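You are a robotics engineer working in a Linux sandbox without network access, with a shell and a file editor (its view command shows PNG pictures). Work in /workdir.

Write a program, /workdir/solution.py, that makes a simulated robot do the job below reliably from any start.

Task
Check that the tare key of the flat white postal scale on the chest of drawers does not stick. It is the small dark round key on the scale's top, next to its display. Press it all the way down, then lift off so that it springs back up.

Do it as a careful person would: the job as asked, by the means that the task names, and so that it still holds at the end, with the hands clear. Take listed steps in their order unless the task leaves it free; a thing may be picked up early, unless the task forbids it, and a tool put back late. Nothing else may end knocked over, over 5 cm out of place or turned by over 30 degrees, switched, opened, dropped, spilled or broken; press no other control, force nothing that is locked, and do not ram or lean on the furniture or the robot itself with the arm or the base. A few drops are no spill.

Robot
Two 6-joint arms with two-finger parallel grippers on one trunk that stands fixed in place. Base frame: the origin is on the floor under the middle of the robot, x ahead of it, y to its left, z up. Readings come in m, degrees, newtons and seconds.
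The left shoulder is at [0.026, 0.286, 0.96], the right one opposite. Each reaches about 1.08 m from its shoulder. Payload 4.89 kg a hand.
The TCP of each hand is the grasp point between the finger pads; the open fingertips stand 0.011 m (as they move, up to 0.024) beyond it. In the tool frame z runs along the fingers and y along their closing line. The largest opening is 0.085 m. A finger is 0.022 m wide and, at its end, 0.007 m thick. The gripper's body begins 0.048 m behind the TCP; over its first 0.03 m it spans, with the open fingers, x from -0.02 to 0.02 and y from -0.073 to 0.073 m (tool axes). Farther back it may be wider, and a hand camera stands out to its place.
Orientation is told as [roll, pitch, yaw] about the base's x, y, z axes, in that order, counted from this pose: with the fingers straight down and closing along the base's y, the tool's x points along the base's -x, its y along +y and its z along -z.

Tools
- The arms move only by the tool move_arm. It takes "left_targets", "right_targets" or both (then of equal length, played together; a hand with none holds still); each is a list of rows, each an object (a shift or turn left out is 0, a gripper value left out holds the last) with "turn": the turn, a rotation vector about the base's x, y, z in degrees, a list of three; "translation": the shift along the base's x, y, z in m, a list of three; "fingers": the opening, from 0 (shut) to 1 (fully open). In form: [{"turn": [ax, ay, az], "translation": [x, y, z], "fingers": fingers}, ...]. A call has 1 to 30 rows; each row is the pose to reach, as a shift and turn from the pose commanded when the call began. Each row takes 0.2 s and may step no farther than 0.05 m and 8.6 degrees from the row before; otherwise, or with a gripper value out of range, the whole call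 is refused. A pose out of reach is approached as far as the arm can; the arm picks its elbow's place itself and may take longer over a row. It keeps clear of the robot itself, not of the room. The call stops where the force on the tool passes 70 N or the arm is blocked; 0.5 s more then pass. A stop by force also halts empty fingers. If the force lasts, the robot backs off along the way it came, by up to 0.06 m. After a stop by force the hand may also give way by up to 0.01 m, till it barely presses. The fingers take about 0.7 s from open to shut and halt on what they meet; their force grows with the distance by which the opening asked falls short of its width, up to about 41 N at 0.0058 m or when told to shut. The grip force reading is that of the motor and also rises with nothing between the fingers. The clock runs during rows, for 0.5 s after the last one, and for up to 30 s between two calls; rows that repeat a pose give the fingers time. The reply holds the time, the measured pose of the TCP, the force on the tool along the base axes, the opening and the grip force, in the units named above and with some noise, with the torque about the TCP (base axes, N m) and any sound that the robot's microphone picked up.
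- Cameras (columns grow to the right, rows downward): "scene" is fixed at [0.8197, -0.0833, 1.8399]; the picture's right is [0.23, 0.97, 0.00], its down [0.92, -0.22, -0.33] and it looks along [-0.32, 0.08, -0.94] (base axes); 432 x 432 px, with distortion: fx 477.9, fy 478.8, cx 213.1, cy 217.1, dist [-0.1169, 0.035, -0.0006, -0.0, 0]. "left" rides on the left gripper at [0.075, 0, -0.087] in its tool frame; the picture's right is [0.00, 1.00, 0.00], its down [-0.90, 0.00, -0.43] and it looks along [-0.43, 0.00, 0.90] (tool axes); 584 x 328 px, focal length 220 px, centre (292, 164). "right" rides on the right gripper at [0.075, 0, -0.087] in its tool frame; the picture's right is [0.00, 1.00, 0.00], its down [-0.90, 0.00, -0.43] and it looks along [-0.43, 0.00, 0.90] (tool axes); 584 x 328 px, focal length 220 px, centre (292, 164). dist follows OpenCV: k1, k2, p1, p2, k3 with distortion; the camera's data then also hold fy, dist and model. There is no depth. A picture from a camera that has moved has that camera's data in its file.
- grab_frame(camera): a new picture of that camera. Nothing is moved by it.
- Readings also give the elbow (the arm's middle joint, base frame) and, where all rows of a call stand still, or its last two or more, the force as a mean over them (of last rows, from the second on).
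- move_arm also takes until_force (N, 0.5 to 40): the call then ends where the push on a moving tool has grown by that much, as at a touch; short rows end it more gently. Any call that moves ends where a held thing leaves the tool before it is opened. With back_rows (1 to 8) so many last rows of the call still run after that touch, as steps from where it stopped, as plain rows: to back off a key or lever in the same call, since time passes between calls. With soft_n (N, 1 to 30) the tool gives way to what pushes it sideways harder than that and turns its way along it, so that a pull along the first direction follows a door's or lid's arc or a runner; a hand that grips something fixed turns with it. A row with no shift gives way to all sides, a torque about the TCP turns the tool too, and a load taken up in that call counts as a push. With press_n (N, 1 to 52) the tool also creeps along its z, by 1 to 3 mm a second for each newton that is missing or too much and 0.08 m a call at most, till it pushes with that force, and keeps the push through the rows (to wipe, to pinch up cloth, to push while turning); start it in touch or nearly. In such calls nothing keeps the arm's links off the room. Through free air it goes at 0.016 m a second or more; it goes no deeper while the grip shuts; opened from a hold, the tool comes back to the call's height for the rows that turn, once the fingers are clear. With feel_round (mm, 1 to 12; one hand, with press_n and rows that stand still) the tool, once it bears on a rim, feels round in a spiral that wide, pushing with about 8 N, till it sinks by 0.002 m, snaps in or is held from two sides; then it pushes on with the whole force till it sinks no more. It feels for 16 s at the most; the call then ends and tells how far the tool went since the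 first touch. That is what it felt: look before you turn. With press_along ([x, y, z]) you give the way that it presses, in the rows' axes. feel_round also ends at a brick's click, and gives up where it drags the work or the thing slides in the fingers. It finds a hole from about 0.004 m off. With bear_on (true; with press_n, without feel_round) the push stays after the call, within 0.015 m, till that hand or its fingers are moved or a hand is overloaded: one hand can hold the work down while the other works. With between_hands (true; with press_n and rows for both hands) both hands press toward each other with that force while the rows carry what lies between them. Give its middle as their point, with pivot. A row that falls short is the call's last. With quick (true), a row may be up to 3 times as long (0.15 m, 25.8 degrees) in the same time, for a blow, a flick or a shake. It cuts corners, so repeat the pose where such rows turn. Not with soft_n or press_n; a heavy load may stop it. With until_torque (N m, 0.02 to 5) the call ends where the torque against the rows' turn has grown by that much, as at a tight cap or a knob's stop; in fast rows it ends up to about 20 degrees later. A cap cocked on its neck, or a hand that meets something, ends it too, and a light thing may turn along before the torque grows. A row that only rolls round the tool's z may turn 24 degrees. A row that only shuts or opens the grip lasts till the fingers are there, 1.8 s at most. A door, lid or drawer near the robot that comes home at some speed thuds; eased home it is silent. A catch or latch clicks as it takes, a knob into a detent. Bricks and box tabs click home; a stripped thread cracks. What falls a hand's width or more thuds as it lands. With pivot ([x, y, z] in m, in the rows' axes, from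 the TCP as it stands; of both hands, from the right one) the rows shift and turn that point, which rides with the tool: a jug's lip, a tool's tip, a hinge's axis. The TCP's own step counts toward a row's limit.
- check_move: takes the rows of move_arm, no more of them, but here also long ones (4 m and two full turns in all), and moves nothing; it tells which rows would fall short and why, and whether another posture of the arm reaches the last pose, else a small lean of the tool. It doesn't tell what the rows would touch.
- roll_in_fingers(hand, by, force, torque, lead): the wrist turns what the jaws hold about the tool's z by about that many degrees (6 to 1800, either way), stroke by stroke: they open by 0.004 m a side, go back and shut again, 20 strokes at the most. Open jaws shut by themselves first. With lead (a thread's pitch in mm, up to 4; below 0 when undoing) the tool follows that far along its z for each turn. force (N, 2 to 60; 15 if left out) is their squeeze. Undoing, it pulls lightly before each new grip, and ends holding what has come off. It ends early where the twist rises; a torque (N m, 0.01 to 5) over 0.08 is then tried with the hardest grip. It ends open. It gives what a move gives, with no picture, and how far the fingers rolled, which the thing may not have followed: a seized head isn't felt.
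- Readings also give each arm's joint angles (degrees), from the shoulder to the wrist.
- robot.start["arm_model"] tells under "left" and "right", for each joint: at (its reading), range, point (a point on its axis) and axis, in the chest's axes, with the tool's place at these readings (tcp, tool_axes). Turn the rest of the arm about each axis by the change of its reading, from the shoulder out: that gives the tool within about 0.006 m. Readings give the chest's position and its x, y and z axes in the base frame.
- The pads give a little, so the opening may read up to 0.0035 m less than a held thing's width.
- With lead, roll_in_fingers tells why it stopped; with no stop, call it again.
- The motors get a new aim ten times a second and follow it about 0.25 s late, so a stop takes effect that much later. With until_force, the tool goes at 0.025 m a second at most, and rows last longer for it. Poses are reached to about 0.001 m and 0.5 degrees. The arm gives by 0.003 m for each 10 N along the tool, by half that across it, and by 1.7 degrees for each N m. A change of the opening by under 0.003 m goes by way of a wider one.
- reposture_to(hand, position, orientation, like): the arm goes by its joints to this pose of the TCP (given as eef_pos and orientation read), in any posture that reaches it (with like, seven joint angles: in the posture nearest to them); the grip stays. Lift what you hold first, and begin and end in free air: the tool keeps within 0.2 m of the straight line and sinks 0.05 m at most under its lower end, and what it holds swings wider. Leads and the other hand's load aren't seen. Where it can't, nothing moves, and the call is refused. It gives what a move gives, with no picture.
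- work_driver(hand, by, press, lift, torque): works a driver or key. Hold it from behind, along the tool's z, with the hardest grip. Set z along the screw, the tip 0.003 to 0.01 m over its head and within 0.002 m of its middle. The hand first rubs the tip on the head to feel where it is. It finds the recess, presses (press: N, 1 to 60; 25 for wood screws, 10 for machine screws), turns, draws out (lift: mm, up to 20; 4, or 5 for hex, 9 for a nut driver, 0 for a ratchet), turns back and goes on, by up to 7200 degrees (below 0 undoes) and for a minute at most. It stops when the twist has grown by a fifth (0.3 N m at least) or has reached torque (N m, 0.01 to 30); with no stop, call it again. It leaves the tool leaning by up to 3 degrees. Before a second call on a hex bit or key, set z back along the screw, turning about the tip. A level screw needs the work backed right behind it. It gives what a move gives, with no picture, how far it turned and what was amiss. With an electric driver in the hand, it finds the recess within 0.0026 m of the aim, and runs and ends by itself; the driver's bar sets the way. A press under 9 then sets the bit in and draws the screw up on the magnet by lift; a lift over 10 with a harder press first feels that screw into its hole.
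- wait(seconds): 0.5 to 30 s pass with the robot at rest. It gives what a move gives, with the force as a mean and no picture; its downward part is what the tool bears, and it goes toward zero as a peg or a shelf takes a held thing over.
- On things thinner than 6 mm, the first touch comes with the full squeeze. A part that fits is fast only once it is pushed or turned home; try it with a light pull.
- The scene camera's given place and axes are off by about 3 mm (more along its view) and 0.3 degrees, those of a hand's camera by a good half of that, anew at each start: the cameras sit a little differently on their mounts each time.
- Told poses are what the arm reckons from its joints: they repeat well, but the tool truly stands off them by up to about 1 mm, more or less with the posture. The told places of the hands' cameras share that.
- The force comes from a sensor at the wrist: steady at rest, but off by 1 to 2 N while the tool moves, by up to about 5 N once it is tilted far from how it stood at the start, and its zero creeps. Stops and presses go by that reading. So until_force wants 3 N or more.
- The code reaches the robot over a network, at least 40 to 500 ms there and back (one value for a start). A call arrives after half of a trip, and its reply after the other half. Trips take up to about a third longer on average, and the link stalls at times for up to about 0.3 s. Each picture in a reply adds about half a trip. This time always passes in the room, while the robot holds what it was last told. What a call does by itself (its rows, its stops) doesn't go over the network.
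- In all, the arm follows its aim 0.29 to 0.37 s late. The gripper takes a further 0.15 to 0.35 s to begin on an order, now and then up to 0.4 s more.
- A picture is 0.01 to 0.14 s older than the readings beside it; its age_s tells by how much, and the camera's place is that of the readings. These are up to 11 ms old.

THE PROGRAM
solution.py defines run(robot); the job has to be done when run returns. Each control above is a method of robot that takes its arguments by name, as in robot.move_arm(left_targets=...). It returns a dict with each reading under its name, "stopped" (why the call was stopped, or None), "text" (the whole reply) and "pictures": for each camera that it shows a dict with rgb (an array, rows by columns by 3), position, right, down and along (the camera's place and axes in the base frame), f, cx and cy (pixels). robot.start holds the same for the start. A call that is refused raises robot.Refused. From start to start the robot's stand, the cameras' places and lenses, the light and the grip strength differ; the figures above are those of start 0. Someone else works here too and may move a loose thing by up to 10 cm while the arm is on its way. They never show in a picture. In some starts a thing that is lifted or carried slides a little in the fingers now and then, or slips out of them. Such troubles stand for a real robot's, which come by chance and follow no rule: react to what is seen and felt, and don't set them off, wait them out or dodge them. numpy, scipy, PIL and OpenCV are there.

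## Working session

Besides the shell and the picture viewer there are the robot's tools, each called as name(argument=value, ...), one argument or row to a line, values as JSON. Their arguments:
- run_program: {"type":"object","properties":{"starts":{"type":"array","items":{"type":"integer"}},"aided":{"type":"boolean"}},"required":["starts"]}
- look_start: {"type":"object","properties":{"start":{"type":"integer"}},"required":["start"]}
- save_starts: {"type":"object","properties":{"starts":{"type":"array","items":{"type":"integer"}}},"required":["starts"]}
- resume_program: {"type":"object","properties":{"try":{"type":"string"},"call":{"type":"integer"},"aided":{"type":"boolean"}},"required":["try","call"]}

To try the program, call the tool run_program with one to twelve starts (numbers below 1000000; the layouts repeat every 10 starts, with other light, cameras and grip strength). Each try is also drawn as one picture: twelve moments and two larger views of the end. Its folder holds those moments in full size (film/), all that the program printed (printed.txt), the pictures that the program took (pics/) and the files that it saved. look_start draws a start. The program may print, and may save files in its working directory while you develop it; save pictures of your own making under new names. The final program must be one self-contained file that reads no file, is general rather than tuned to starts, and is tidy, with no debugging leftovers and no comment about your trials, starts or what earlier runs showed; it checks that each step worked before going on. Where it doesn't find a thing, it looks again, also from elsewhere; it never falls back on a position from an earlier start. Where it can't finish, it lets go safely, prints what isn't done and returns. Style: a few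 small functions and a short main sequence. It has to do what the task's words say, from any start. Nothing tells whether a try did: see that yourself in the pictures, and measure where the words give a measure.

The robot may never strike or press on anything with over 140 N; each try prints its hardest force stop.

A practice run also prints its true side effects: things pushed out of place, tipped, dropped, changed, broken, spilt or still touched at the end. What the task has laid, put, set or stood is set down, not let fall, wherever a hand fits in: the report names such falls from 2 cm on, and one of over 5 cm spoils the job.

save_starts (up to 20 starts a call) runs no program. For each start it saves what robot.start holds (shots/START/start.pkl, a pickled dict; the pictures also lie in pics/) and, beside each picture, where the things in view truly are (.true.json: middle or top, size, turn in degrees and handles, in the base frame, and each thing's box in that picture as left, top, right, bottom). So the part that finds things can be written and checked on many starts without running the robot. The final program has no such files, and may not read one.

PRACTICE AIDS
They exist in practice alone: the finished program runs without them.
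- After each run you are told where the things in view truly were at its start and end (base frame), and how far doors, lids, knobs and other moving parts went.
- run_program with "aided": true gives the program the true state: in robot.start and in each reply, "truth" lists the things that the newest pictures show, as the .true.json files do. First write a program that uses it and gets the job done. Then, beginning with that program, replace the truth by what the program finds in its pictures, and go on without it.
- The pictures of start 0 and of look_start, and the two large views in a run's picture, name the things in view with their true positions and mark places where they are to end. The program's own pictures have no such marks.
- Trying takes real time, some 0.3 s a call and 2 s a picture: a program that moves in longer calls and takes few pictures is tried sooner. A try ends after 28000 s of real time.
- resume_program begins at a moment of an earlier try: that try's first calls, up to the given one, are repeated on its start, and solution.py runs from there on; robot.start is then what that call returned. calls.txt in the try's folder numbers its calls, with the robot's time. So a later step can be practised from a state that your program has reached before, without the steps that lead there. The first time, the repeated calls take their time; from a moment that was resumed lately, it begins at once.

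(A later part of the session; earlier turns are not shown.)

View /tmp/h.png

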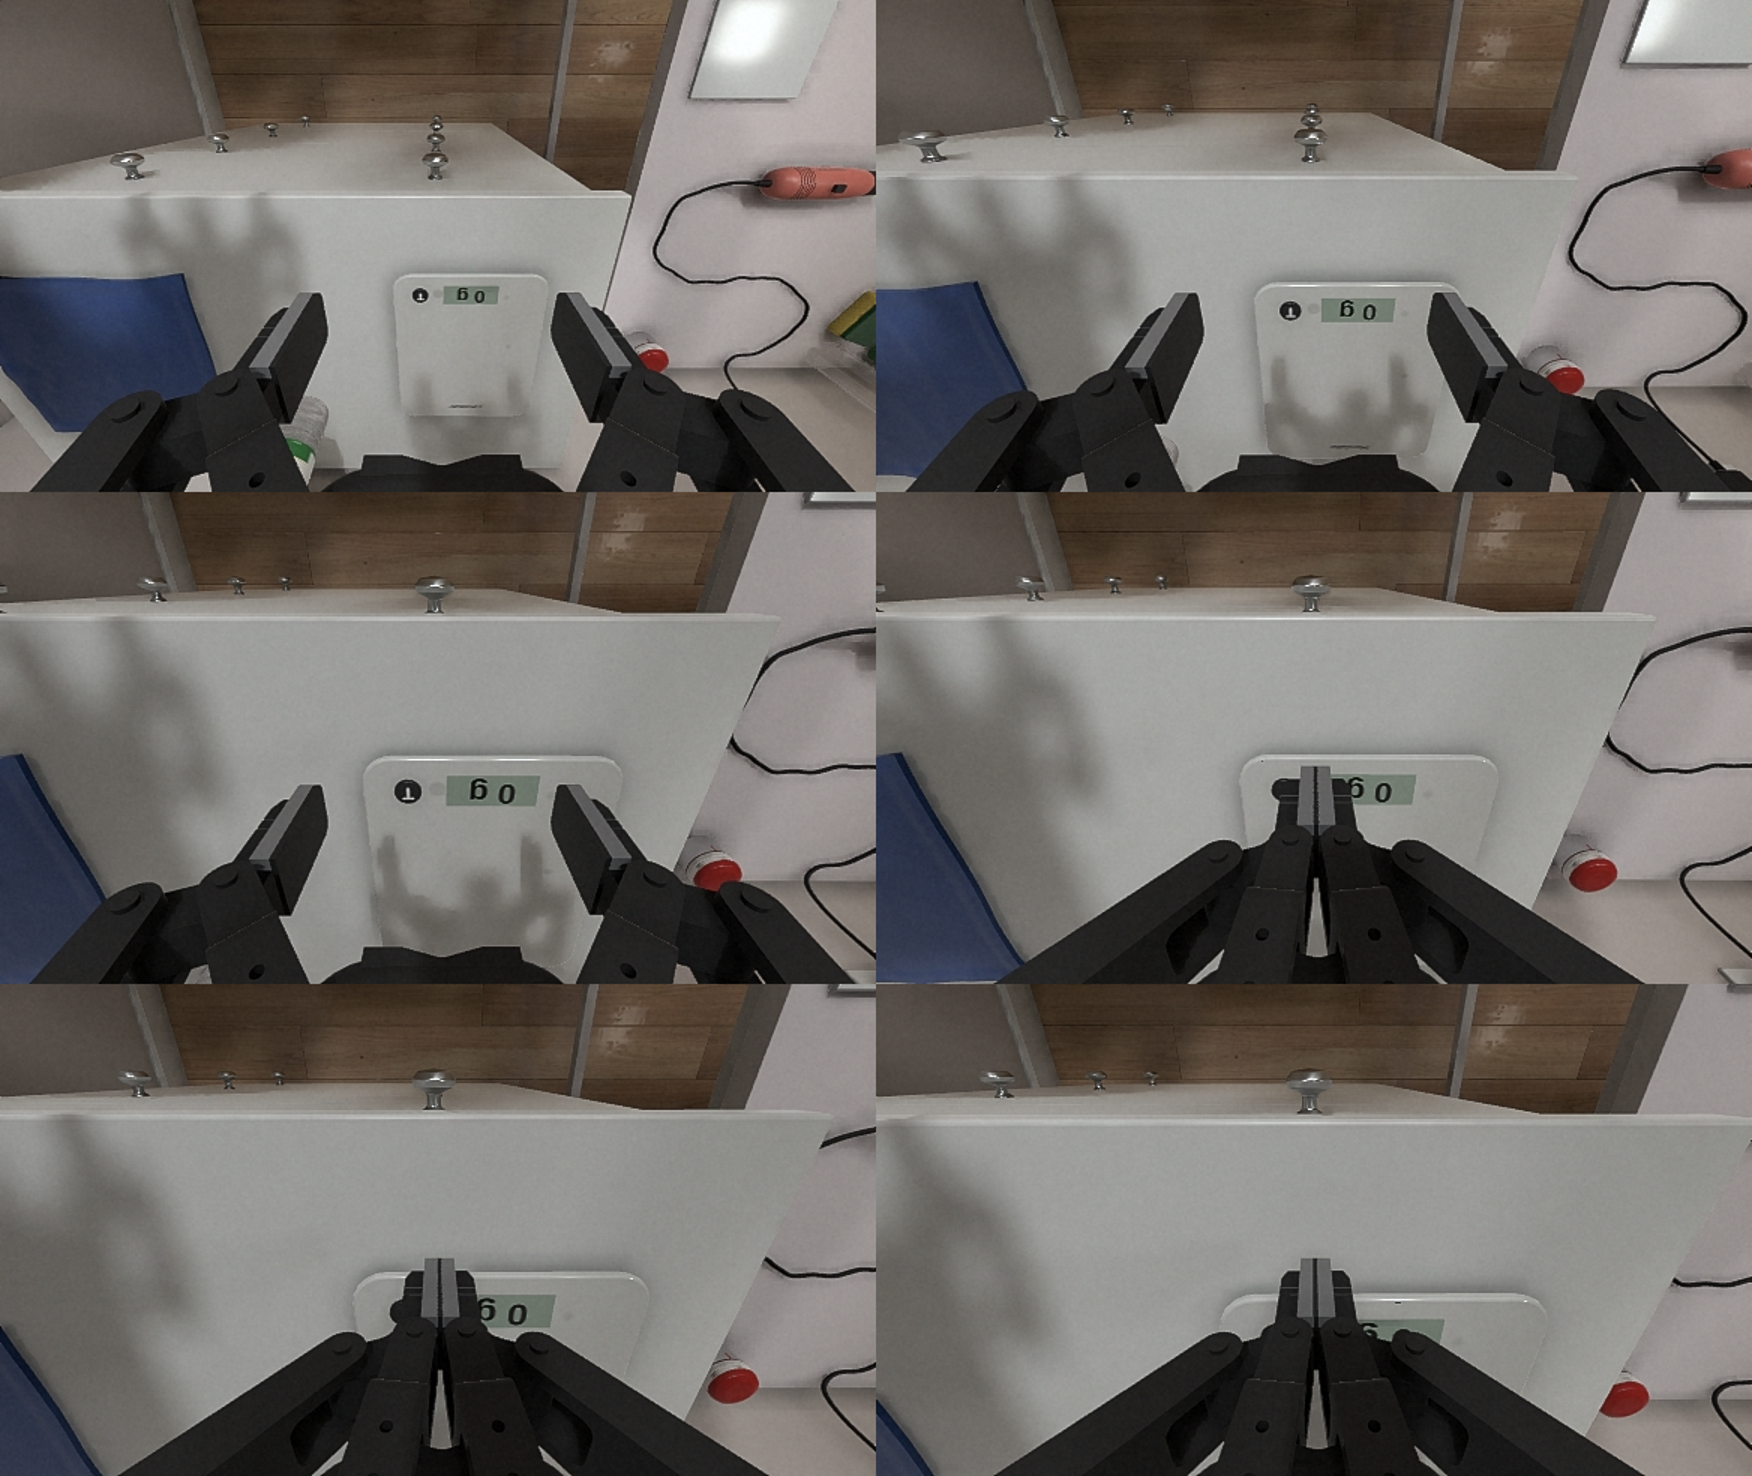

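```bash
cd /workdir; cat > solution.py <<'EOF'
import numpy as np
from scipy.spatial.transform import Rotation as Rot
DOWN = Rot.from_matrix(np.diag([-1., 1, -1]))
TIP = np.array([0.011, 0, 0.024])

def run(robot):
    s = robot.start
    key = np.array([t for t in s["truth"] if "button" in t["name"]][0]["handles"][0])
    last = s
    head = np.degrees(np.arctan2(key[1] - 0.286, key[0] - 0.026))
    R = Rot.from_euler("xyz", [0, -30, head], degrees=True)
    fwd = np.array([np.cos(np.radians(head)), np.sin(np.radians(head)), 0])
    up = np.array([0, 0, 1.])
    def show(r):
        Rm = Rot.from_euler("xyz", r["left_orientation"], degrees=True) * DOWN
        tip = np.array(r["left_eef_pos"]) + Rm.apply(TIP)
        print(r["time_s"], np.round((tip - key) * 1000, 1), r["left_orientation"], r["left_wrist_force"], r["left_grip_width"], r["stopped"], [t.get("now") for t in r.get("truth", []) if "button" in t["name"]], [l for l in r["text"].split("\n") if "reach" in l or "sound" in l or "heard" in l])
    def go(tip, fingers=None, step=0.04, **kw):
        nonlocal last
        p = tip - (R * DOWN).apply(TIP)
        d = p - last["left_eef_pos"]
        w = (R * Rot.from_euler("xyz", last["left_orientation"], degrees=True).inv()).as_rotvec(degrees=True)
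        n = max(1, int(np.ceil(max(np.linalg.norm(d) / step, np.linalg.norm(w) / 6))))
        rows = [{"translation": (d * (i + 1) / n).tolist(), "turn": (w * (i + 1) / n).tolist()} for i in range(n)]
        if fingers is not None:
            for r in rows: r["fingers"] = fingers
        last = robot.move_arm(left_targets=rows, **kw)
        show(last)
    for dx, dy in ((0, 0), (0.1, 0), (0.07, -0.07), (0, -0.1)):
        for dz in (0, 0.03, 0.06, 0.12):
            p = key + [dx, dy, dz] - (R * DOWN).apply(TIP)
            c = robot.check_move(left_targets=[{"translation": (p - last["left_eef_pos"]).tolist(), "turn": R.as_rotvec(degrees=True).tolist()}])
            print(dx, dy, dz, c["text"])
    print(c)
    go(key - 0.10 * fwd + 0.15 * up); robot.grab_frame(camera="left")
    go(key - 0.05 * fwd + 0.10 * up); robot.grab_frame(camera="left")
    go(key - 0.0 * fwd + 0.08 * up); robot.grab_frame(camera="left")
    go(key - 0.0 * fwd + 0.05 * up, fingers=0); last = robot.wait(seconds=1); robot.grab_frame(camera="left")
    go(key + 0.025 * up); robot.grab_frame(camera="left")
    go(key + 0.005 * up); robot.grab_frame(camera="left"); robot.grab_frame(camera="scene")
    f0 = robot.wait(seconds=0.5)["left_wrist_force"][2]
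    for i in range(25):
        r = robot.move_arm(left_targets=[{"translation": [0, 0, -0.0005]}] * 3); show(r)
        if abs(r["left_wrist_force"][2] - f0) > 14: break
    print(r["text"])
    robot.grab_frame(camera="left"); robot.grab_frame(camera="scene")
    for j in range(i + 1):
        last = robot.move_arm(left_targets=[{"translation": [0, 0, 0.0005]}] * 3); show(last)
    go(key + 0.025 * up); robot.grab_frame(camera="left")
    go(key - 0.10 * fwd + 0.15 * up)
EOF
```

```text
(no output)
```

run_program(
  starts=[1],
  aided=true,
)

```text
start 1: the program ran to its end; ended at 90 s after 86 calls; force stops 0; side effects: none; picture: runs/004_start1/film.png
truly, at the start (base frame, m): postal scale tare button middle [0.874, 0.015, 0.969], slid to -0.0 (shut 0.0, open 0.002)
truly, at the end (base frame, m): postal scale tare button middle [0.874, 0.015, 0.969], slid to -0.0 (shut 0.0, open 0.002); postal scale middle [0.96, 0.07, 0.959], turned -90.0 degrees; water bottle middle [1.08, -0.15, 1.056], turned -90.0 degrees; top craft chest drawer middle [0.926, -0.17, 0.81], slid to 0.0 (shut 0.0, open 0.343)
truly, parts that move: postal scale tare button slides from 0 (shut) to 2 (open) mm: -0 at the start, -0 to 2 on the way, -0 at the end; top craft chest drawer slides from 0 (shut) to 343 (open) mm: 0 at the start, 0 to 0 on the way, 0 at the end; second craft chest drawer slides from 0 (shut) to 343 (open) mm: 0 at the start, 0 to 0 on the way, 0 at the end
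3, -0.24, 0.84]
right_torque: [0.03, 0.07, 0.01]
right_grip_width: 0.0852
right_grip_force: 0.1
right_joint angles: [10.5, 0.8, 0.0, 84.5, 85.4, 90.0, 10.5]
right_elbow: [0.0652, -0.4121, 1.3851]
left joints allow a turn about the tool's z of: [170.0, -170.0]
chest position: [-0.0001, 0.0, 0.9602]
chest axes: [[1.0, 0.0, 0.0002], [0.0, 1.0, 0.0], [-0.0002, 0.0, 1.0]]
52.6 [ 0.   0.3 -3. ] [0.3, -30.1, -18.1] [0.4, -0.4, 7.7] 0.0 None [0.002] []
54.0 [ 0.   0.3 -3. ] [0.3, -30.1, -18.1] [0.2, -0.2, 7.6] 0.0 None [0.002] []
55.5 [ 0.   0.2 -2.9] [0.3, -30.1, -18.1] [0.4, -0.3, 6.2] 0.0 None [0.002] []
56.9 [ 0.   0.2 -2.9] [0.3, -30.1, -18.1] [0.3, -0.2, 6.1] 0.0 None [0.002] []
58.3 [ 0.1  0.3 -2.9] [0.3, -30.0, -18.1] [0.5, -0.4, 4.7] 0.0 None [0.002] []
59.7 [ 0.1  0.3 -2.9] [0.3, -30.0, -18.1] [0.3, -0.3, 4.9] 0.0 None [0.002] []
61.1 [ 0.   0.3 -2.8] [0.3, -29.9, -18.0] [0.6, -0.3, 3.3] 0.0 None [0.002] []
62.6 [ 0.   0.3 -2.8] [0.3, -29.9, -18.0] [0.6, 0.0, 3.3] 0.0 None [0.002] []
64.0 [ 0.   0.3 -2.2] [0.3, -29.9, -18.0] [0.4, 0.0, 2.3] 0.0 None [0.0015] []
65.5 [ 0.   0.3 -2.1] [0.3, -29.9, -18.1] [0.3, -0.1, 2.2] 0.0 None [0.0015] []
66.9 [ 0.   0.3 -1.7] [0.3, -29.9, -18.0] [0.2, -0.3, 1.6] 0.0 None [0.001] []
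68.4 [ 0.1  0.3 -1.2] [0.3, -29.9, -18.0] [0.3, -0.4, 1.4] 0.0 None [0.0007] []
69.8 [ 0.1  0.3 -0.9] [0.3, -29.9, -18.0] [0.0, -0.4, 1.3] 0.0 None [0.0004] []
71.2 [-0.1  0.3 -0.6] [0.3, -29.9, -18.0] [0.3, -0.1, 1.1] 0.0 None [0.0001] []
72.6 [-0.2  0.4  0.1] [0.3, -29.9, -18.0] [-0.2, -0.1, 0.1] 0.0 None [-0.0] []
74.0 [-0.2  0.4  0.1] [0.3, -29.9, -18.0] [-0.3, 0.2, -0.1] 0.0 None [-0.0] []
75.4 [-0.2  0.3  1.4] [0.3, -29.9, -18.0] [-0.1, -0.1, 0.2] 0.0 None [-0.0] []
76.9 [-0.2  0.3  1.3] [0.3, -29.9, -18.0] [-0.3, 0.0, 0.2] 0.0 None [-0.0] []
78.3 [-0.2  0.2  2.1] [0.3, -29.9, -18.0] [-0.3, 0.0, 0.1] 0.0 None [-0.0] []
79.7 [-0.2  0.2  2. ] [0.3, -29.9, -18.0] [0.0, 0.1, 0.3] 0.0 None [-0.0] []
81.1 [0.  0.1 3.2] [0.3, -29.9, -18.0] [-0.3, 0.2, 0.1] 0.0 None [-0.0] []
82.5 [0.  0.1 3.1] [0.3, -29.9, -18.0] [-0.1, 0.2, 0.1] 0.0 None [-0.0] []
84.0 [-0.1  0.3  4.2] [0.3, -29.9, -18.0] [-0.2, 0.0, -0.1] 0.0 None [-0.0] []
85.4 [-0.1  0.3  4.1] [0.3, -29.9, -18.0] [-0.1, 0.0, -0.1] 0.0 None [-0.0] []
86.8 [-0.2  0.5  5.2] [0.3, -29.9, -18.0] [-0.1, 0.0, -0.3] 0.0 None [-0.0] []
87.9 [ 0.1 -0.8 24.4] [-0.1, -30.1, -17.5] [-0.4, 0.2, -0.3] 0.0 None [-0.0] []
89.9 [-94.8  31.3 149.8] [-0.1, -30.2, -17.5] [-0.4, -0.3, -0.3] 0.0 None [-0.0] []
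```

```bash
cd /workdir; head -62 runs/004_start1/printed.txt | cut -c1-260; python3 -c "
from PIL import Image
import glob
fs=sorted(glob.glob('runs/004_start1/pics/*_left.png'))[1:]
print(fs)
W=Image.new('RGB',(584*3,328*3))
for j,n in enumerate(fs):
    W.paste(Image.open(n),(584*(j%3),328*(j//3)))
W.save('/tmp/h.png')
"
```

```text
0 0 0 every row is in reach
0 0 0.03 every row is in reach
0 0 0.06 every row is in reach
0 0 0.12 every row is in reach
0.1 0 0 every row is in reach
0.1 0 0.03 every row is in reach
0.1 0 0.06 left hand would fall short: row 1 (row 1: joint 3 at its end (1 is at the shoulder); short by 0.005 m and 0.0 degrees; no clear posture reaches the last pose from here; it does with the tool turned by [-9.0, -29.0, 0.0] degrees about the base axes)
0.1 0 0.12 left hand would fall short: row 1 (row 1: joint 3 at its end (1 is at the shoulder); short by 0.04 m and 2.0 degrees; no clear posture reaches the last pose from here; it does with the tool turned by [-9.0, -29.0, 0.0] degrees about the base axes)
0.07 -0.07 0 every row is in reach
0.07 -0.07 0.03 every row is in reach
0.07 -0.07 0.06 left hand would fall short: row 1 (row 1: joint 3 at its end (1 is at the shoulder); short by 0.013 m and 1.0 degrees; no clear posture reaches the last pose from here; it does with the tool turned by [-9.0, -29.0, 0.0] degrees about the base a
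0.07 -0.07 0.12 left hand would fall short: row 1 (row 1: joint 3 at its end (1 is at the shoulder); short by 0.048 m and 3.0 degrees; no clear posture reaches the last pose from here; it does with the tool turned by [-9.0, -29.0, 0.0] degrees about the base a
0 -0.1 0 every row is in reach
0 -0.1 0.03 every row is in reach
0 -0.1 0.06 every row is in reach
0 -0.1 0.12 every row is in reach
{'stopped': None, 'text': 'every row is in reach', 'every row is in reach': '', 'truth': [{'name': 'postal scale tare button', 'centre': [0.874, 0.015, 0.969], 'handles': [[0.874, 0.015, 0.971]], 'moves': 'slides', 'axis': [0.0, 0.0, -1.0], 'now': -0.0, 'shut_
4.8 [-95.5  30.  150.5] [0.1, -29.6, -17.8] [-0.4, -0.3, 0.0] 0.0852 None [-0.0] []
6.2 [-47.3  15.5  99. ] [-0.2, -30.4, -17.7] [-0.3, -0.2, 0.1] 0.0852 None [-0.0] []
7.6 [-0.3 -0.  80.8] [0.0, -29.8, -17.8] [-0.3, 0.1, -0.1] 0.0852 None [-0.0] []
9.5 [ 0.2  0.3 50.2] [0.3, -30.2, -17.5] [-0.5, -0.4, 0.2] 0.0 None [-0.0] []
12.4 [-0.1  0.1 24.6] [-0.4, -30.0, -17.7] [-0.5, 0.1, 0.7] 0.0 None [-0.0] []
13.7 [ 0.  -0.   5.2] [0.3, -29.9, -18.1] [-0.4, -0.6, 0.3] 0.0 None [-0.0] []
16.7 [-0.1  0.2  4.2] [0.3, -29.9, -18.0] [-0.4, -0.4, 0.5] 0.0 None [-0.0] []
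18.1 [-0.1  0.2  4.3] [0.3, -29.9, -18.0] [-0.3, -0.2, 0.5] 0.0 None [-0.0] []
19.5 [ 0.2 -0.   3.2] [0.3, -29.9, -18.0] [-0.5, -0.2, 0.5] 0.0 None [-0.0] []
20.9 [ 0.2 -0.   3.3] [0.3, -29.9, -18.0] [-0.4, -0.1, 0.6] 0.0 None [-0.0] []
22.4 [0.2 0.1 2. ] [0.3, -29.9, -18.0] [-0.6, -0.1, 0.4] 0.0 None [-0.0] []
23.8 [0.1 0.1 2. ] [0.3, -29.9, -18.0] [-0.7, 0.0, 0.4] 0.0 None [-0.0] []
25.2 [0.  0.2 1.3] [0.3, -29.9, -18.0] [-0.1, -0.3, 0.4] 0.0 None [-0.0] []
26.6 [0.  0.2 1.4] [0.3, -29.9, -18.0] [-0.1, -0.3, 0.1] 0.0 None [-0.0] []
28.1 [-0.2  0.1  0. ] [0.3, -29.9, -18.0] [-0.2, -0.5, 0.1] 0.0 None [-0.0] []
29.5 [-0.2  0.1  0.1] [0.3, -29.9, -18.0] [0.0, -0.3, 0.0] 0.0 None [-0.0] []
30.9 [ 0.   0.2 -0.5] [0.3, -29.9, -18.0] [-0.1, -0.3, 0.8] 0.0 None [-0.0] []
32.3 [ 0.   0.2 -0.5] [0.3, -29.9, -18.0] [-0.1, 0.0, 0.8] 0.0 None [0.0] []
33.7 [ 0.   0.1 -1.2] [0.3, -29.9, -18.0] [0.0, -0.2, 1.5] 0.0 None [0.0006] []
35.1 [ 0.   0.1 -1.6] [0.3, -29.9, -18.0] [0.2, 0.0, 2.1] 0.0 None [0.0011] ['heard: click']
36.5 [ 0.   0.1 -1.7] [0.3, -29.9, -18.0] [0.4, -0.2, 2.2] 0.0 None [0.0012] []
38.0 [ 0.1  0.2 -2.2] [0.3, -29.9, -18.0] [0.4, -0.3, 2.7] 0.0 None [0.0016] []
39.4 [ 0.1  0.2 -2.6] [0.3, -29.9, -18.0] [0.4, -0.5, 2.9] 0.0 None [0.0019] []
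40.8 [ 0.1  0.2 -2.7] [0.3, -29.9, -18.1] [0.4, -0.3, 3.1] 0.0 None [0.002] []
42.3 [ 0.1  0.3 -2.9] [0.3, -30.0, -18.1] [0.0, -0.2, 4.7] 0.0 None [0.002] []
43.7 [ 0.1  0.3 -2.9] [0.3, -30.0, -18.1] [0.2, -0.1, 4.8] 0.0 None [0.002] []
45.1 [ 0.1  0.2 -2.9] [0.3, -30.1, -18.1] [0.4, -0.1, 6.2] 0.0 None [0.002] []
46.5 [ 0.1  0.2 -2.9] [0.3, -30.1, -18.1] [0.3, -0.1, 6.1] 0.0 None [0.002] []
48.0 [ 0.   0.2 -3. ] [0.3, -30.1, -18.1] [0.3, -0.2, 7.4] 0.0 None [0.002] []
49.4 [ 0.   0.2 -3. ] [0.3, -30.1, -18.1] [0.1, -0.4, 7.4] 0.0 None [0.002] []
50.8 [ 0.1  0.3 -3. ] [0.3, -30.2, -18.1] [0.2, -0.2, 9.0] 0.0 None [0.002] []
time_s: 50.8
left_eef_pos: [0.8716, 0.016, 0.9943]
left_orientation: [0.3, -30.2, -18.1]
left_wrist_force: [0.2, -0.2, 9.0]
left_mean force: [0.22, -0.14, 8.87]
left_torque: [0.01, -0.03, 0.07]
left_grip_width: 0.0
left_grip_force: 28.2
left_joint angles: [18.1, 46.7, 0.0, 57.8, 134.7, 90.3, 0.0]
left_elbow: [0.3519, 0.317, 1.2512]
right_eef_pos: [0.5243, -0.198, 1.1749]
right_orientation: [0.0, 0.0, 0.0]
right_wrist_force: [0.4, -0.1, 0.8]
right_mean force: [0.33, -0.24, 0.84]
['runs/004_start1/pics/018_left.png', 'runs/004_start1/pics/021_left.png', 'runs/004_start1/pics/023_left.png', 'runs/004_start1/pics/026_left.png', 'runs/004_start1/pics/029_left.png', 'runs/004_start1/pics/031_left.png', 'runs/004_start1/pics/065_left.png', 'runs/004_start1/pics/099_left.png']
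```

View /tmp/h.png

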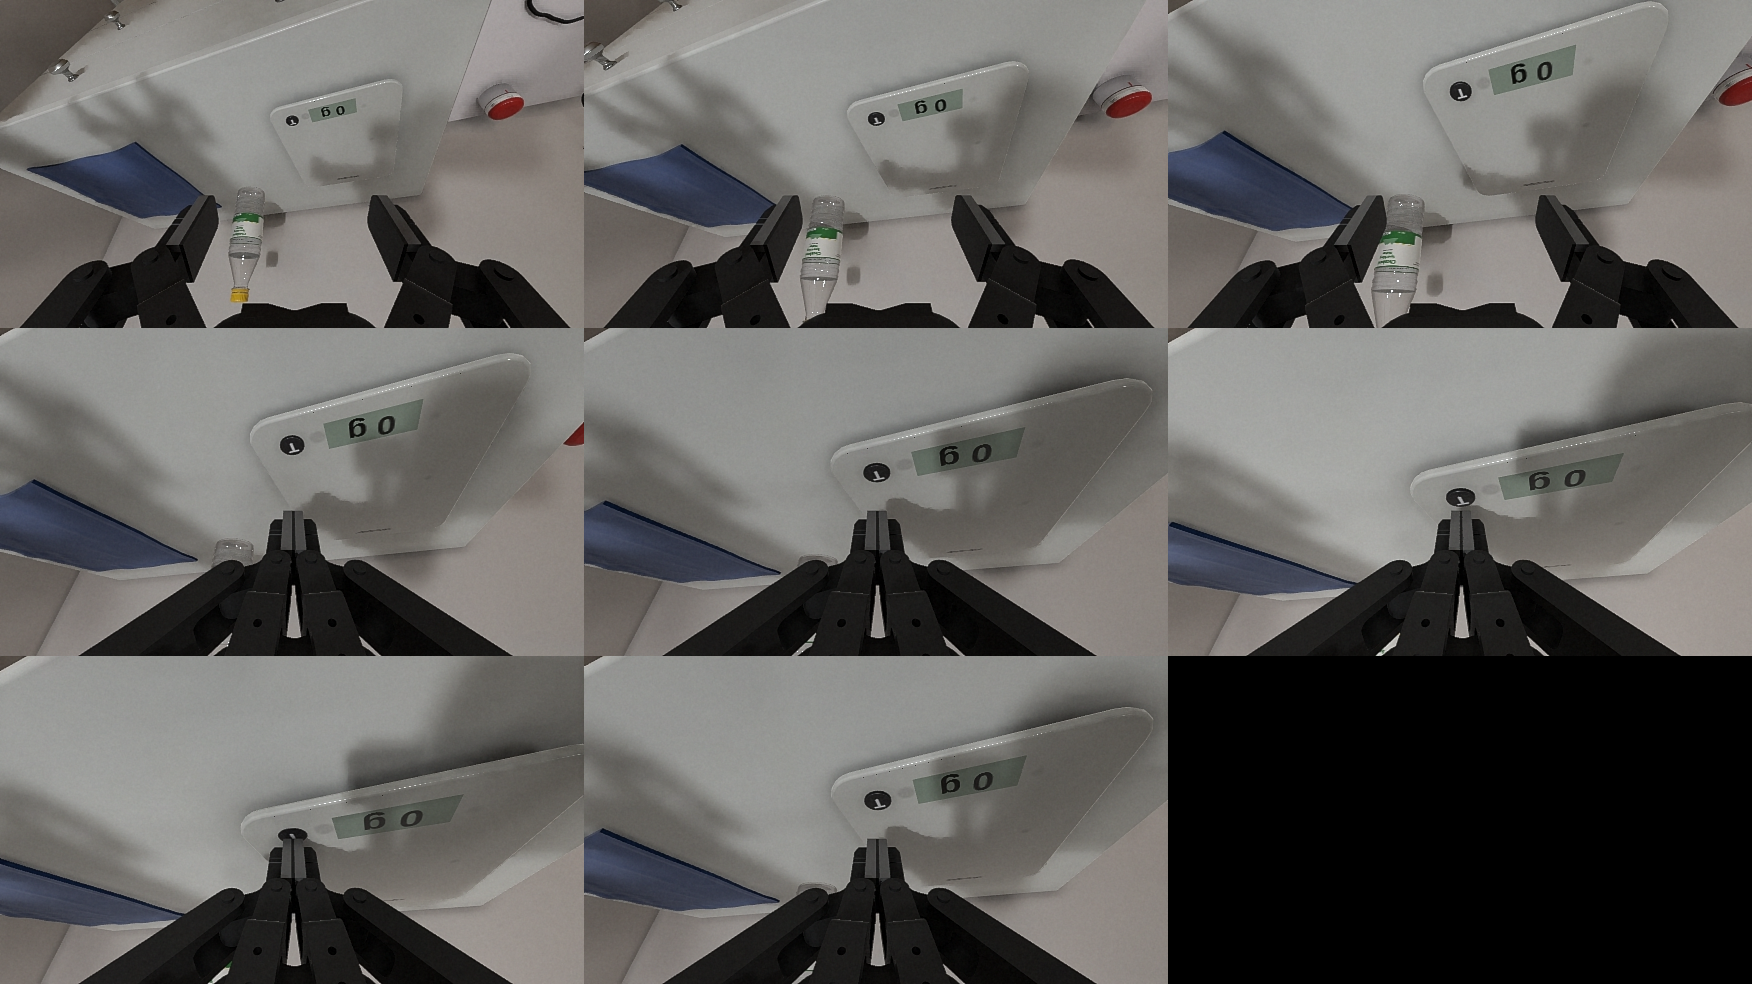

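View /workdir/runs/004_start1/film.png

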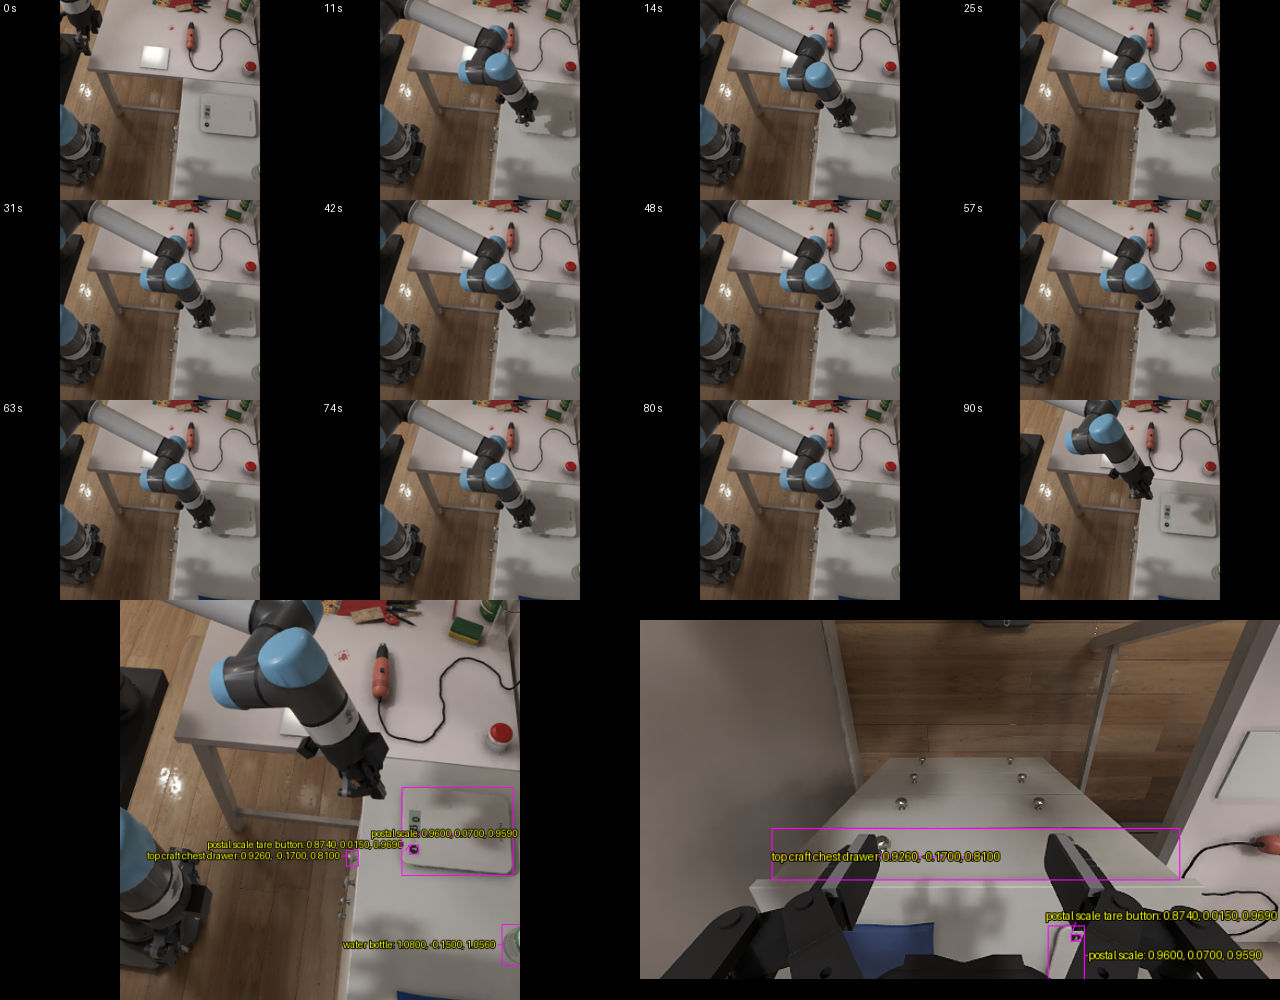

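```bash
cd /workdir; mkdir -p dev; cat > dev/common.py <<'EOF'
import json, numpy as np, cv2
from PIL import Image
def load(png):
    c = json.load(open(png[:-4] + ".json"))
    c = {k: (np.array(v, float) if isinstance(v, list) else v) for k, v in c.items()}
    c["rgb"] = np.array(Image.open(png).convert("RGB"))
    return c
EOF
cat > dev/geo.py <<'EOF'
import sys; sys.path.insert(0,'dev')
from common import *
import pickle
def project(c, P):
    d = P - c["position"]; q = np.stack([d@c["right"], d@c["down"], d@c["along"]], -1)
    K = np.array([[c["f"],0,c["cx"]],[0,c.get("fy",c["f"]),c["cy"]],[0,0,1]])
    return cv2.projectPoints(q.reshape(-1,3), np.zeros(3), np.zeros(3), K, np.array(c.get("dist",np.zeros(5)),float))[0].reshape(P.shape[:-1]+(2,)).astype(np.float32)
key=np.array([.874,.015,.971])
g=np.arange(-200,200)*0.0005
out=[];o2=[]
for n,z in (('021',.971),('023',.971),('029',.971),('023',.968)):
    c=load(f'runs/004_start1/pics/{n}_left.png')
    X,Y=np.meshgrid(g,g,indexing='ij'); P=np.stack([X+key[0],Y+key[1],0*X+z],-1)
    p=cv2.remap(c['rgb'],project(c,P)-0.5,None,cv2.INTER_LINEAR)
    L=np.log(cv2.GaussianBlur(p,(0,0),2).astype(float)+5); gr=L[...,1]-(L[...,0]+L[...,2])/2
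    m=(gr-np.median(gr)>0.05).astype(np.uint8)
    cs=max(cv2.findContours(m,0,1)[0],key=cv2.contourArea); print(cv2.minAreaRect(cs), np.median(gr), np.median(gr[m>0]))
    m=(p.mean(2)<90).astype(np.uint8)[170:230,170:230]
    cs=max(cv2.findContours(m,0,1)[0],key=cv2.contourArea); print(cv2.fitEllipse(cs))
    out.append(p); o2.append(np.repeat(np.clip((gr-np.median(gr))*1500+60,0,255)[...,None],3,2).astype(np.uint8))
Image.fromarray(np.vstack([np.hstack(out),np.hstack(o2)])).save('/tmp/g.png')
for i in range(20):
    c=pickle.load(open(f'shots/{i}/start.pkl','rb'))['pictures']['scene']
    k=np.array(json.load(open(f'shots/{i}/pics/000_scene.true.json'))['things'][0]['handles'][0])
    P=np.stack([X+k[0],Y+k[1],0*X+k[2]],-1)
    p=cv2.remap(c['rgb'],project(c,P)-0.5,None,cv2.INTER_LINEAR)
    L=np.log(cv2.GaussianBlur(p,(0,0),4).astype(float)+5); gr=L[...,1]-(L[...,0]+L[...,2])/2
    m=(gr-np.median(gr)>0.05).astype(np.uint8)
    cs=max(cv2.findContours(m,0,1)[0],key=cv2.contourArea); print(i,np.round(np.hstack(cv2.minAreaRect(cs)),1), np.round([np.median(gr), np.median(gr[m>0])-np.median(gr), gr[240:300,200:330].std()],3),np.median(p[240:300,200:330]),p[180:220,180:220].mean(2).min().round())
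EOF
python3 dev/geo.py; python3 -c "import cv2,scipy,sys;print(cv2.__version__,scipy.__version__,sys.version)"
```

```text
((313.5, 193.0), (44.0, 115.0), 90.0) 0.01259881144955699 0.08777561088238617
((36.50733947753906, 23.66802406311035), (33.51772689819336, 37.400657653808594), 19.13155174255371)
((312.5, 194.0), (44.0, 113.0), 90.0) 0.012214092372288654 0.08848843205161838
((35.95865249633789, 25.19164276123047), (33.66229248046875, 36.0704460144043), 17.507413864135742)
((311.5, 190.5), (43.0, 111.0), 90.0) 0.011070562938606976 0.08072620246663753
((37.36931228637695, 22.107593536376953), (33.61451721191406, 37.853363037109375), 18.970369338989258)
((313.0, 198.5), (45.0, 116.0), 90.0) 0.01228914492858646 0.08848843205161838
((34.59462356567383, 29.44664192199707), (34.46389389038086, 36.78974533081055), 17.01210594177246)
0 [311. 199.  44. 114.  90.] [0.021 0.075 0.003] 164.0 28.0
1 [315.5 204.   44.  115.   90. ] [0.013 0.074 0.003] 138.0 22.0
2 [307.5 204.5 115.   45.    0. ] [0.013 0.077 0.003] 164.0 22.0
3 [324.9 214.9  43.6 114.3  89.3] [0.01  0.073 0.005] 193.0 34.0
4 [316.5 204.5  43.  115.   90. ] [0.01  0.073 0.003] 167.0 22.0
5 [326.5 192.   42.  115.   90. ] [-0.002  0.074  0.003] 151.0 27.0
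6 [303.  206.5  43.  114.   90. ] [0.003 0.074 0.003] 163.0 25.0
7 [304.5 197.   44.  115.   90. ] [0.025 0.075 0.004] 168.0 10.0
8 [321. 207.  44. 114.  90.] [0.019 0.07  0.003] 153.0 17.0
9 [313.5 204.   42.  115.   90. ] [0.004 0.073 0.003] 174.0 26.0
10 [313.9 183.4  44.1 116.   89.1] [0.015 0.073 0.004] 149.0 13.0
11 [301. 189.  42. 114.  90.] [0.013 0.071 0.003] 160.0 28.0
12 [308. 201.  44. 118.  90.] [0.    0.078 0.003] 154.0 25.0
13 [315.  214.5  43.  114.   90. ] [0.002 0.074 0.005] 168.0 30.0
14 [315.5 204.   44.  115.   90. ] [0.002 0.075 0.003] 190.0 37.0
15 [304.5 187.5  43.  113.   90. ] [0.011 0.077 0.002] 158.0 28.0
16 [288.  204.  114.2  44.9   0.7] [0.009 0.075 0.003] 171.0 24.0
17 [309. 203.  44. 116.  90.] [0.011 0.074 0.004] 173.0 12.0
18 [306. 190.  44. 114.  90.] [-0.005  0.075  0.002] 174.0 9.0
19 [308.5 196.5 115.   45.    0. ] [-0.005  0.075  0.003] 149.0 18.0
4.12.0 1.16.1 3.13.15 (main, Aug  5 2026, 12:25:43) [GCC 15.3.0]
```

View /tmp/g.png

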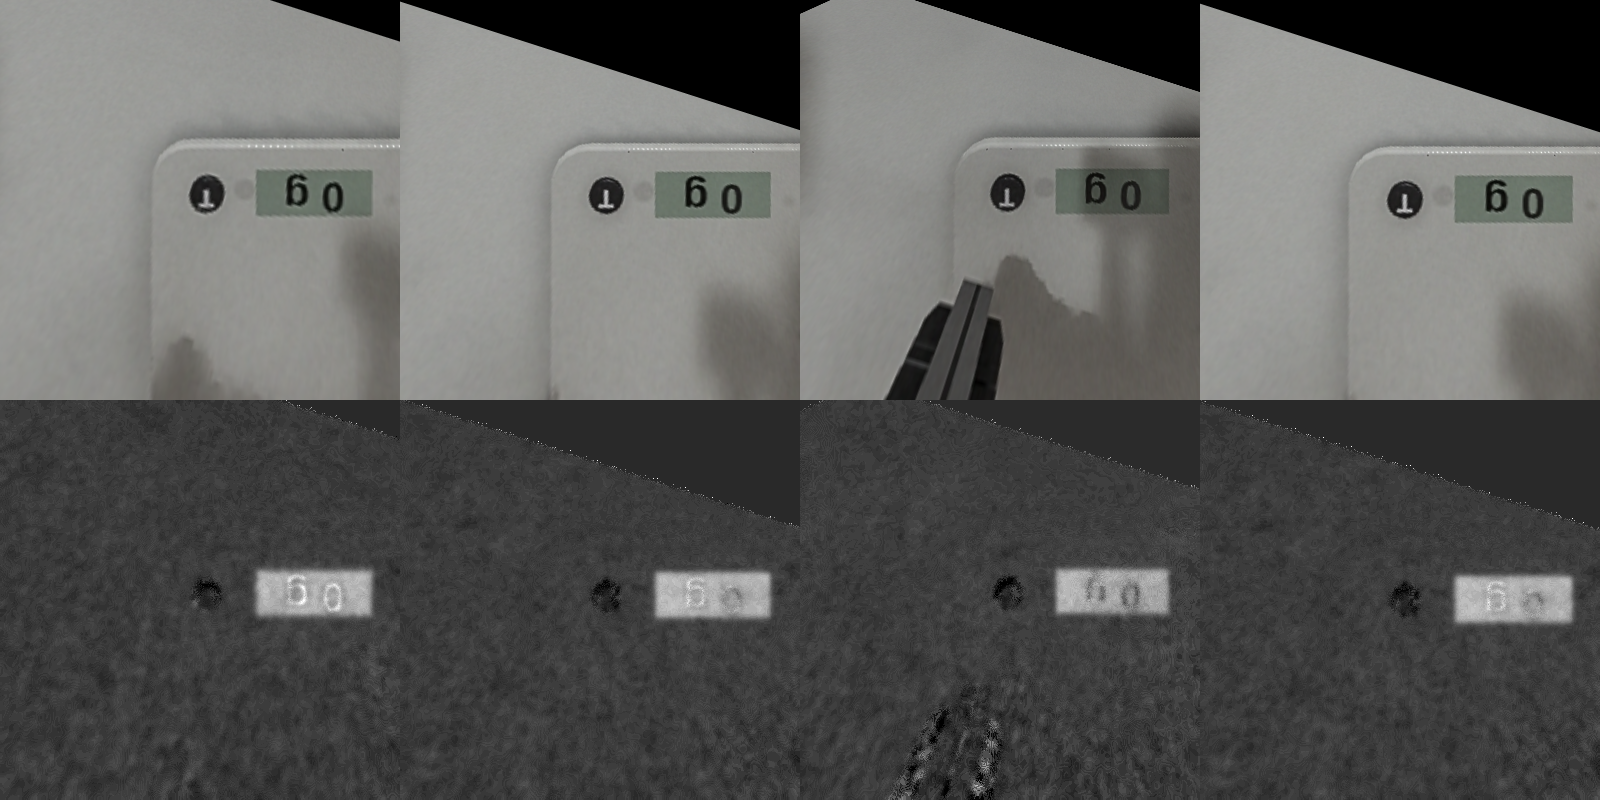

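save_starts(
  starts=[20,21,22,23,24,25,26,27,28,29,30,31,32,33,34,35,36,37,38,39],
)

```text
shots/20: start.pkl, pics/000_scene.true.json, pics/000_right.true.json, pics/000_left.true.json
shots/21: start.pkl, pics/000_scene.true.json, pics/000_right.true.json, pics/000_left.true.json
shots/22: start.pkl, pics/000_scene.true.json, pics/000_right.true.json, pics/000_left.true.json
shots/23: start.pkl, pics/000_scene.true.json, pics/000_right.true.json, pics/000_left.true.json
shots/24: start.pkl, pics/000_scene.true.json, pics/000_right.true.json, pics/000_left.true.json
shots/25: start.pkl, pics/000_scene.true.json, pics/000_right.true.json, pics/000_left.true.json
shots/26: start.pkl, pics/000_scene.true.json, pics/000_right.true.json, pics/000_left.true.json
shots/27: start.pkl, pics/000_scene.true.json, pics/000_right.true.json, pics/000_left.true.json
shots/28: start.pkl, pics/000_scene.true.json, pics/000_right.true.json, pics/000_left.true.json
shots/29: start.pkl, pics/000_scene.true.json, pics/000_right.true.json, pics/000_left.true.json
shots/30: start.pkl, pics/000_scene.true.json, pics/000_right.true.json, pics/000_left.true.json
shots/31: start.pkl, pics/000_scene.true.json, pics/000_right.true.json, pics/000_left.true.json
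shots/32: start.pkl, pics/000_scene.true.json, pics/000_right.true.json, pics/000_left.true.json
shots/33: start.pkl, pics/000_scene.true.json, pics/000_right.true.json, pics/000_left.true.json
shots/34: start.pkl, pics/000_scene.true.json, pics/000_right.true.json, pics/000_left.true.json
shots/35: start.pkl, pics/000_scene.true.json, pics/000_right.true.json, pics/000_left.true.json
shots/36: start.pkl, pics/000_scene.true.json, pics/000_right.true.json, pics/000_left.true.json
shots/37: start.pkl, pics/000_scene.true.json, pics/000_right.true.json, pics/000_left.true.json
shots/38: start.pkl, pics/000_scene.true.json, pics/000_right.true.json, pics/000_left.true.json
shots/39: start.pkl, pics/000_scene.true.json, pics/000_right.true.json, pics/000_left.true.json
```

save_starts(
  starts=[40,41,42,43,44,45,46,47,48,49,50,51,52,53,54,55,56,57,58,59],
)

```text
shots/40: start.pkl, pics/000_scene.true.json, pics/000_right.true.json, pics/000_left.true.json
shots/41: start.pkl, pics/000_scene.true.json, pics/000_right.true.json, pics/000_left.true.json
shots/42: start.pkl, pics/000_scene.true.json, pics/000_right.true.json, pics/000_left.true.json
shots/43: start.pkl, pics/000_scene.true.json, pics/000_right.true.json, pics/000_left.true.json
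shots/44: start.pkl, pics/000_scene.true.json, pics/000_right.true.json, pics/000_left.true.json
shots/45: start.pkl, pics/000_scene.true.json, pics/000_right.true.json, pics/000_left.true.json
shots/46: start.pkl, pics/000_scene.true.json, pics/000_right.true.json, pics/000_left.true.json
shots/47: start.pkl, pics/000_scene.true.json, pics/000_right.true.json, pics/000_left.true.json
shots/48: start.pkl, pics/000_scene.true.json, pics/000_right.true.json, pics/000_left.true.json
shots/49: start.pkl, pics/000_scene.true.json, pics/000_right.true.json, pics/000_left.true.json
shots/50: start.pkl, pics/000_scene.true.json, pics/000_right.true.json, pics/000_left.true.json
shots/51: start.pkl, pics/000_scene.true.json, pics/000_right.true.json, pics/000_left.true.json
shots/52: start.pkl, pics/000_scene.true.json, pics/000_right.true.json, pics/000_left.true.json
shots/53: start.pkl, pics/000_scene.true.json, pics/000_right.true.json, pics/000_left.true.json
shots/54: start.pkl, pics/000_scene.true.json, pics/000_right.true.json, pics/000_left.true.json
shots/55: start.pkl, pics/000_scene.true.json, pics/000_right.true.json, pics/000_left.true.json
shots/56: start.pkl, pics/000_scene.true.json, pics/000_right.true.json, pics/000_left.true.json
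shots/57: start.pkl, pics/000_scene.true.json, pics/000_right.true.json, pics/000_left.true.json
shots/58: start.pkl, pics/000_scene.true.json, pics/000_right.true.json, pics/000_left.true.json
shots/59: start.pkl, pics/000_scene.true.json, pics/000_right.true.json, pics/000_left.true.json
```

```bash
cd /workdir; cat > dev/cam.py <<'EOF'
import pickle, numpy as np, cv2
from scipy.spatial.transform import Rotation as Rot
DOWN = Rot.from_matrix(np.diag([-1., 1, -1]))
from PIL import Image
rows=[];tiles=[]
for i in range(60):
    s=pickle.load(open(f'shots/{i}/start.pkl','rb'))
    for h in ('left','right'):
        R=Rot.from_euler('xyz',s[h+'_orientation'],degrees=True)*DOWN
        c=s['pictures'][h]
        p=R.inv().apply(c['position']-s[h+'_eef_pos'])
        rows.append(np.r_[(p-[.075,0,-.087])*1000, np.degrees(R.inv().apply(c['right'])[[0,2]]), np.degrees(np.arcsin(R.inv().apply(c['along'])[0]))])
        if h=='left' and i<24:
            t=c['rgb'][180:240,170:420].copy()
            t=cv2.resize(t,None,fx=3,fy=3,interpolation=cv2.INTER_CUBIC)
            for sy in (-1,1):
                d=np.array(s[h+'_eef_pos'])+R.apply([.011,sy*.0425,.011])-c['position']
                u=c['cx']+c['f']*(d@c['right'])/(d@c['along']); v=c['cy']+c['f']*(d@c['down'])/(d@c['along'])
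                cv2.circle(t,(int((u-170)*3),int((v-180)*3)),3,(255,0,0),-1)
            tiles.append(t[20:130])
rows=np.array(rows); np.set_printoptions(precision=2,suppress=True)
print(rows[:20]); print(rows[::2].mean(0),rows[1::2].mean(0),rows.std(0),abs(rows[:,:3]).max(0))
Image.fromarray(np.hstack([np.vstack(tiles[:12]),np.vstack(tiles[12:])])).save('/tmp/t.png')
EOF
python3 dev/cam.py
```

```text
[[  0.1    2.02   0.6    0.04  -0.1  -25.41]
 [  0.5    0.4   -0.6   -0.04  -0.03 -25.39]
 [  0.6    1.7    0.5   -0.04  -0.02 -25.52]
 [  0.6    0.1   -0.7   -0.03  -0.01 -25.52]
 [ -1.05  -2.     0.57  -0.05   0.02 -25.35]
 [ -0.5    0.    -1.    -0.05   0.06 -25.4 ]
 [ -1.7   -1.02   0.7   -0.    -0.01 -25.45]
 [ -0.5    0.45  -0.9    0.09  -0.12 -25.41]
 [ -1.9    1.33   0.9   -0.03  -0.06 -25.44]
 [  0.5    0.57  -0.7   -0.08  -0.1  -25.43]
 [  1.85  -0.53   0.47   0.04  -0.05 -25.43]
 [  0.1   -0.2   -1.     0.02  -0.07 -25.49]
 [ -2.3   -0.52   0.9   -0.04  -0.19 -25.4 ]
 [ -0.1    1.    -1.4    0.01  -0.14 -25.42]
 [  1.25  -1.5    0.73  -0.03  -0.01 -25.61]
 [ -0.5   -0.7    0.4    0.01  -0.07 -25.49]
 [ -0.75   1.05   0.63  -0.06  -0.01 -25.52]
 [  0.15   0.5   -0.53  -0.    -0.06 -25.47]
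 [ -1.5    0.4    0.6    0.     0.02 -25.51]
 [ -0.05   0.5   -0.63   0.02   0.01 -25.44]]
[ -0.02  -0.24   0.7   -0.01   0.   -25.47] [ -0.01   0.01  -0.87  -0.     0.   -25.47] [1.03 1.16 0.82 0.05 0.06 0.07] [2.3 2.6 1.4]
```

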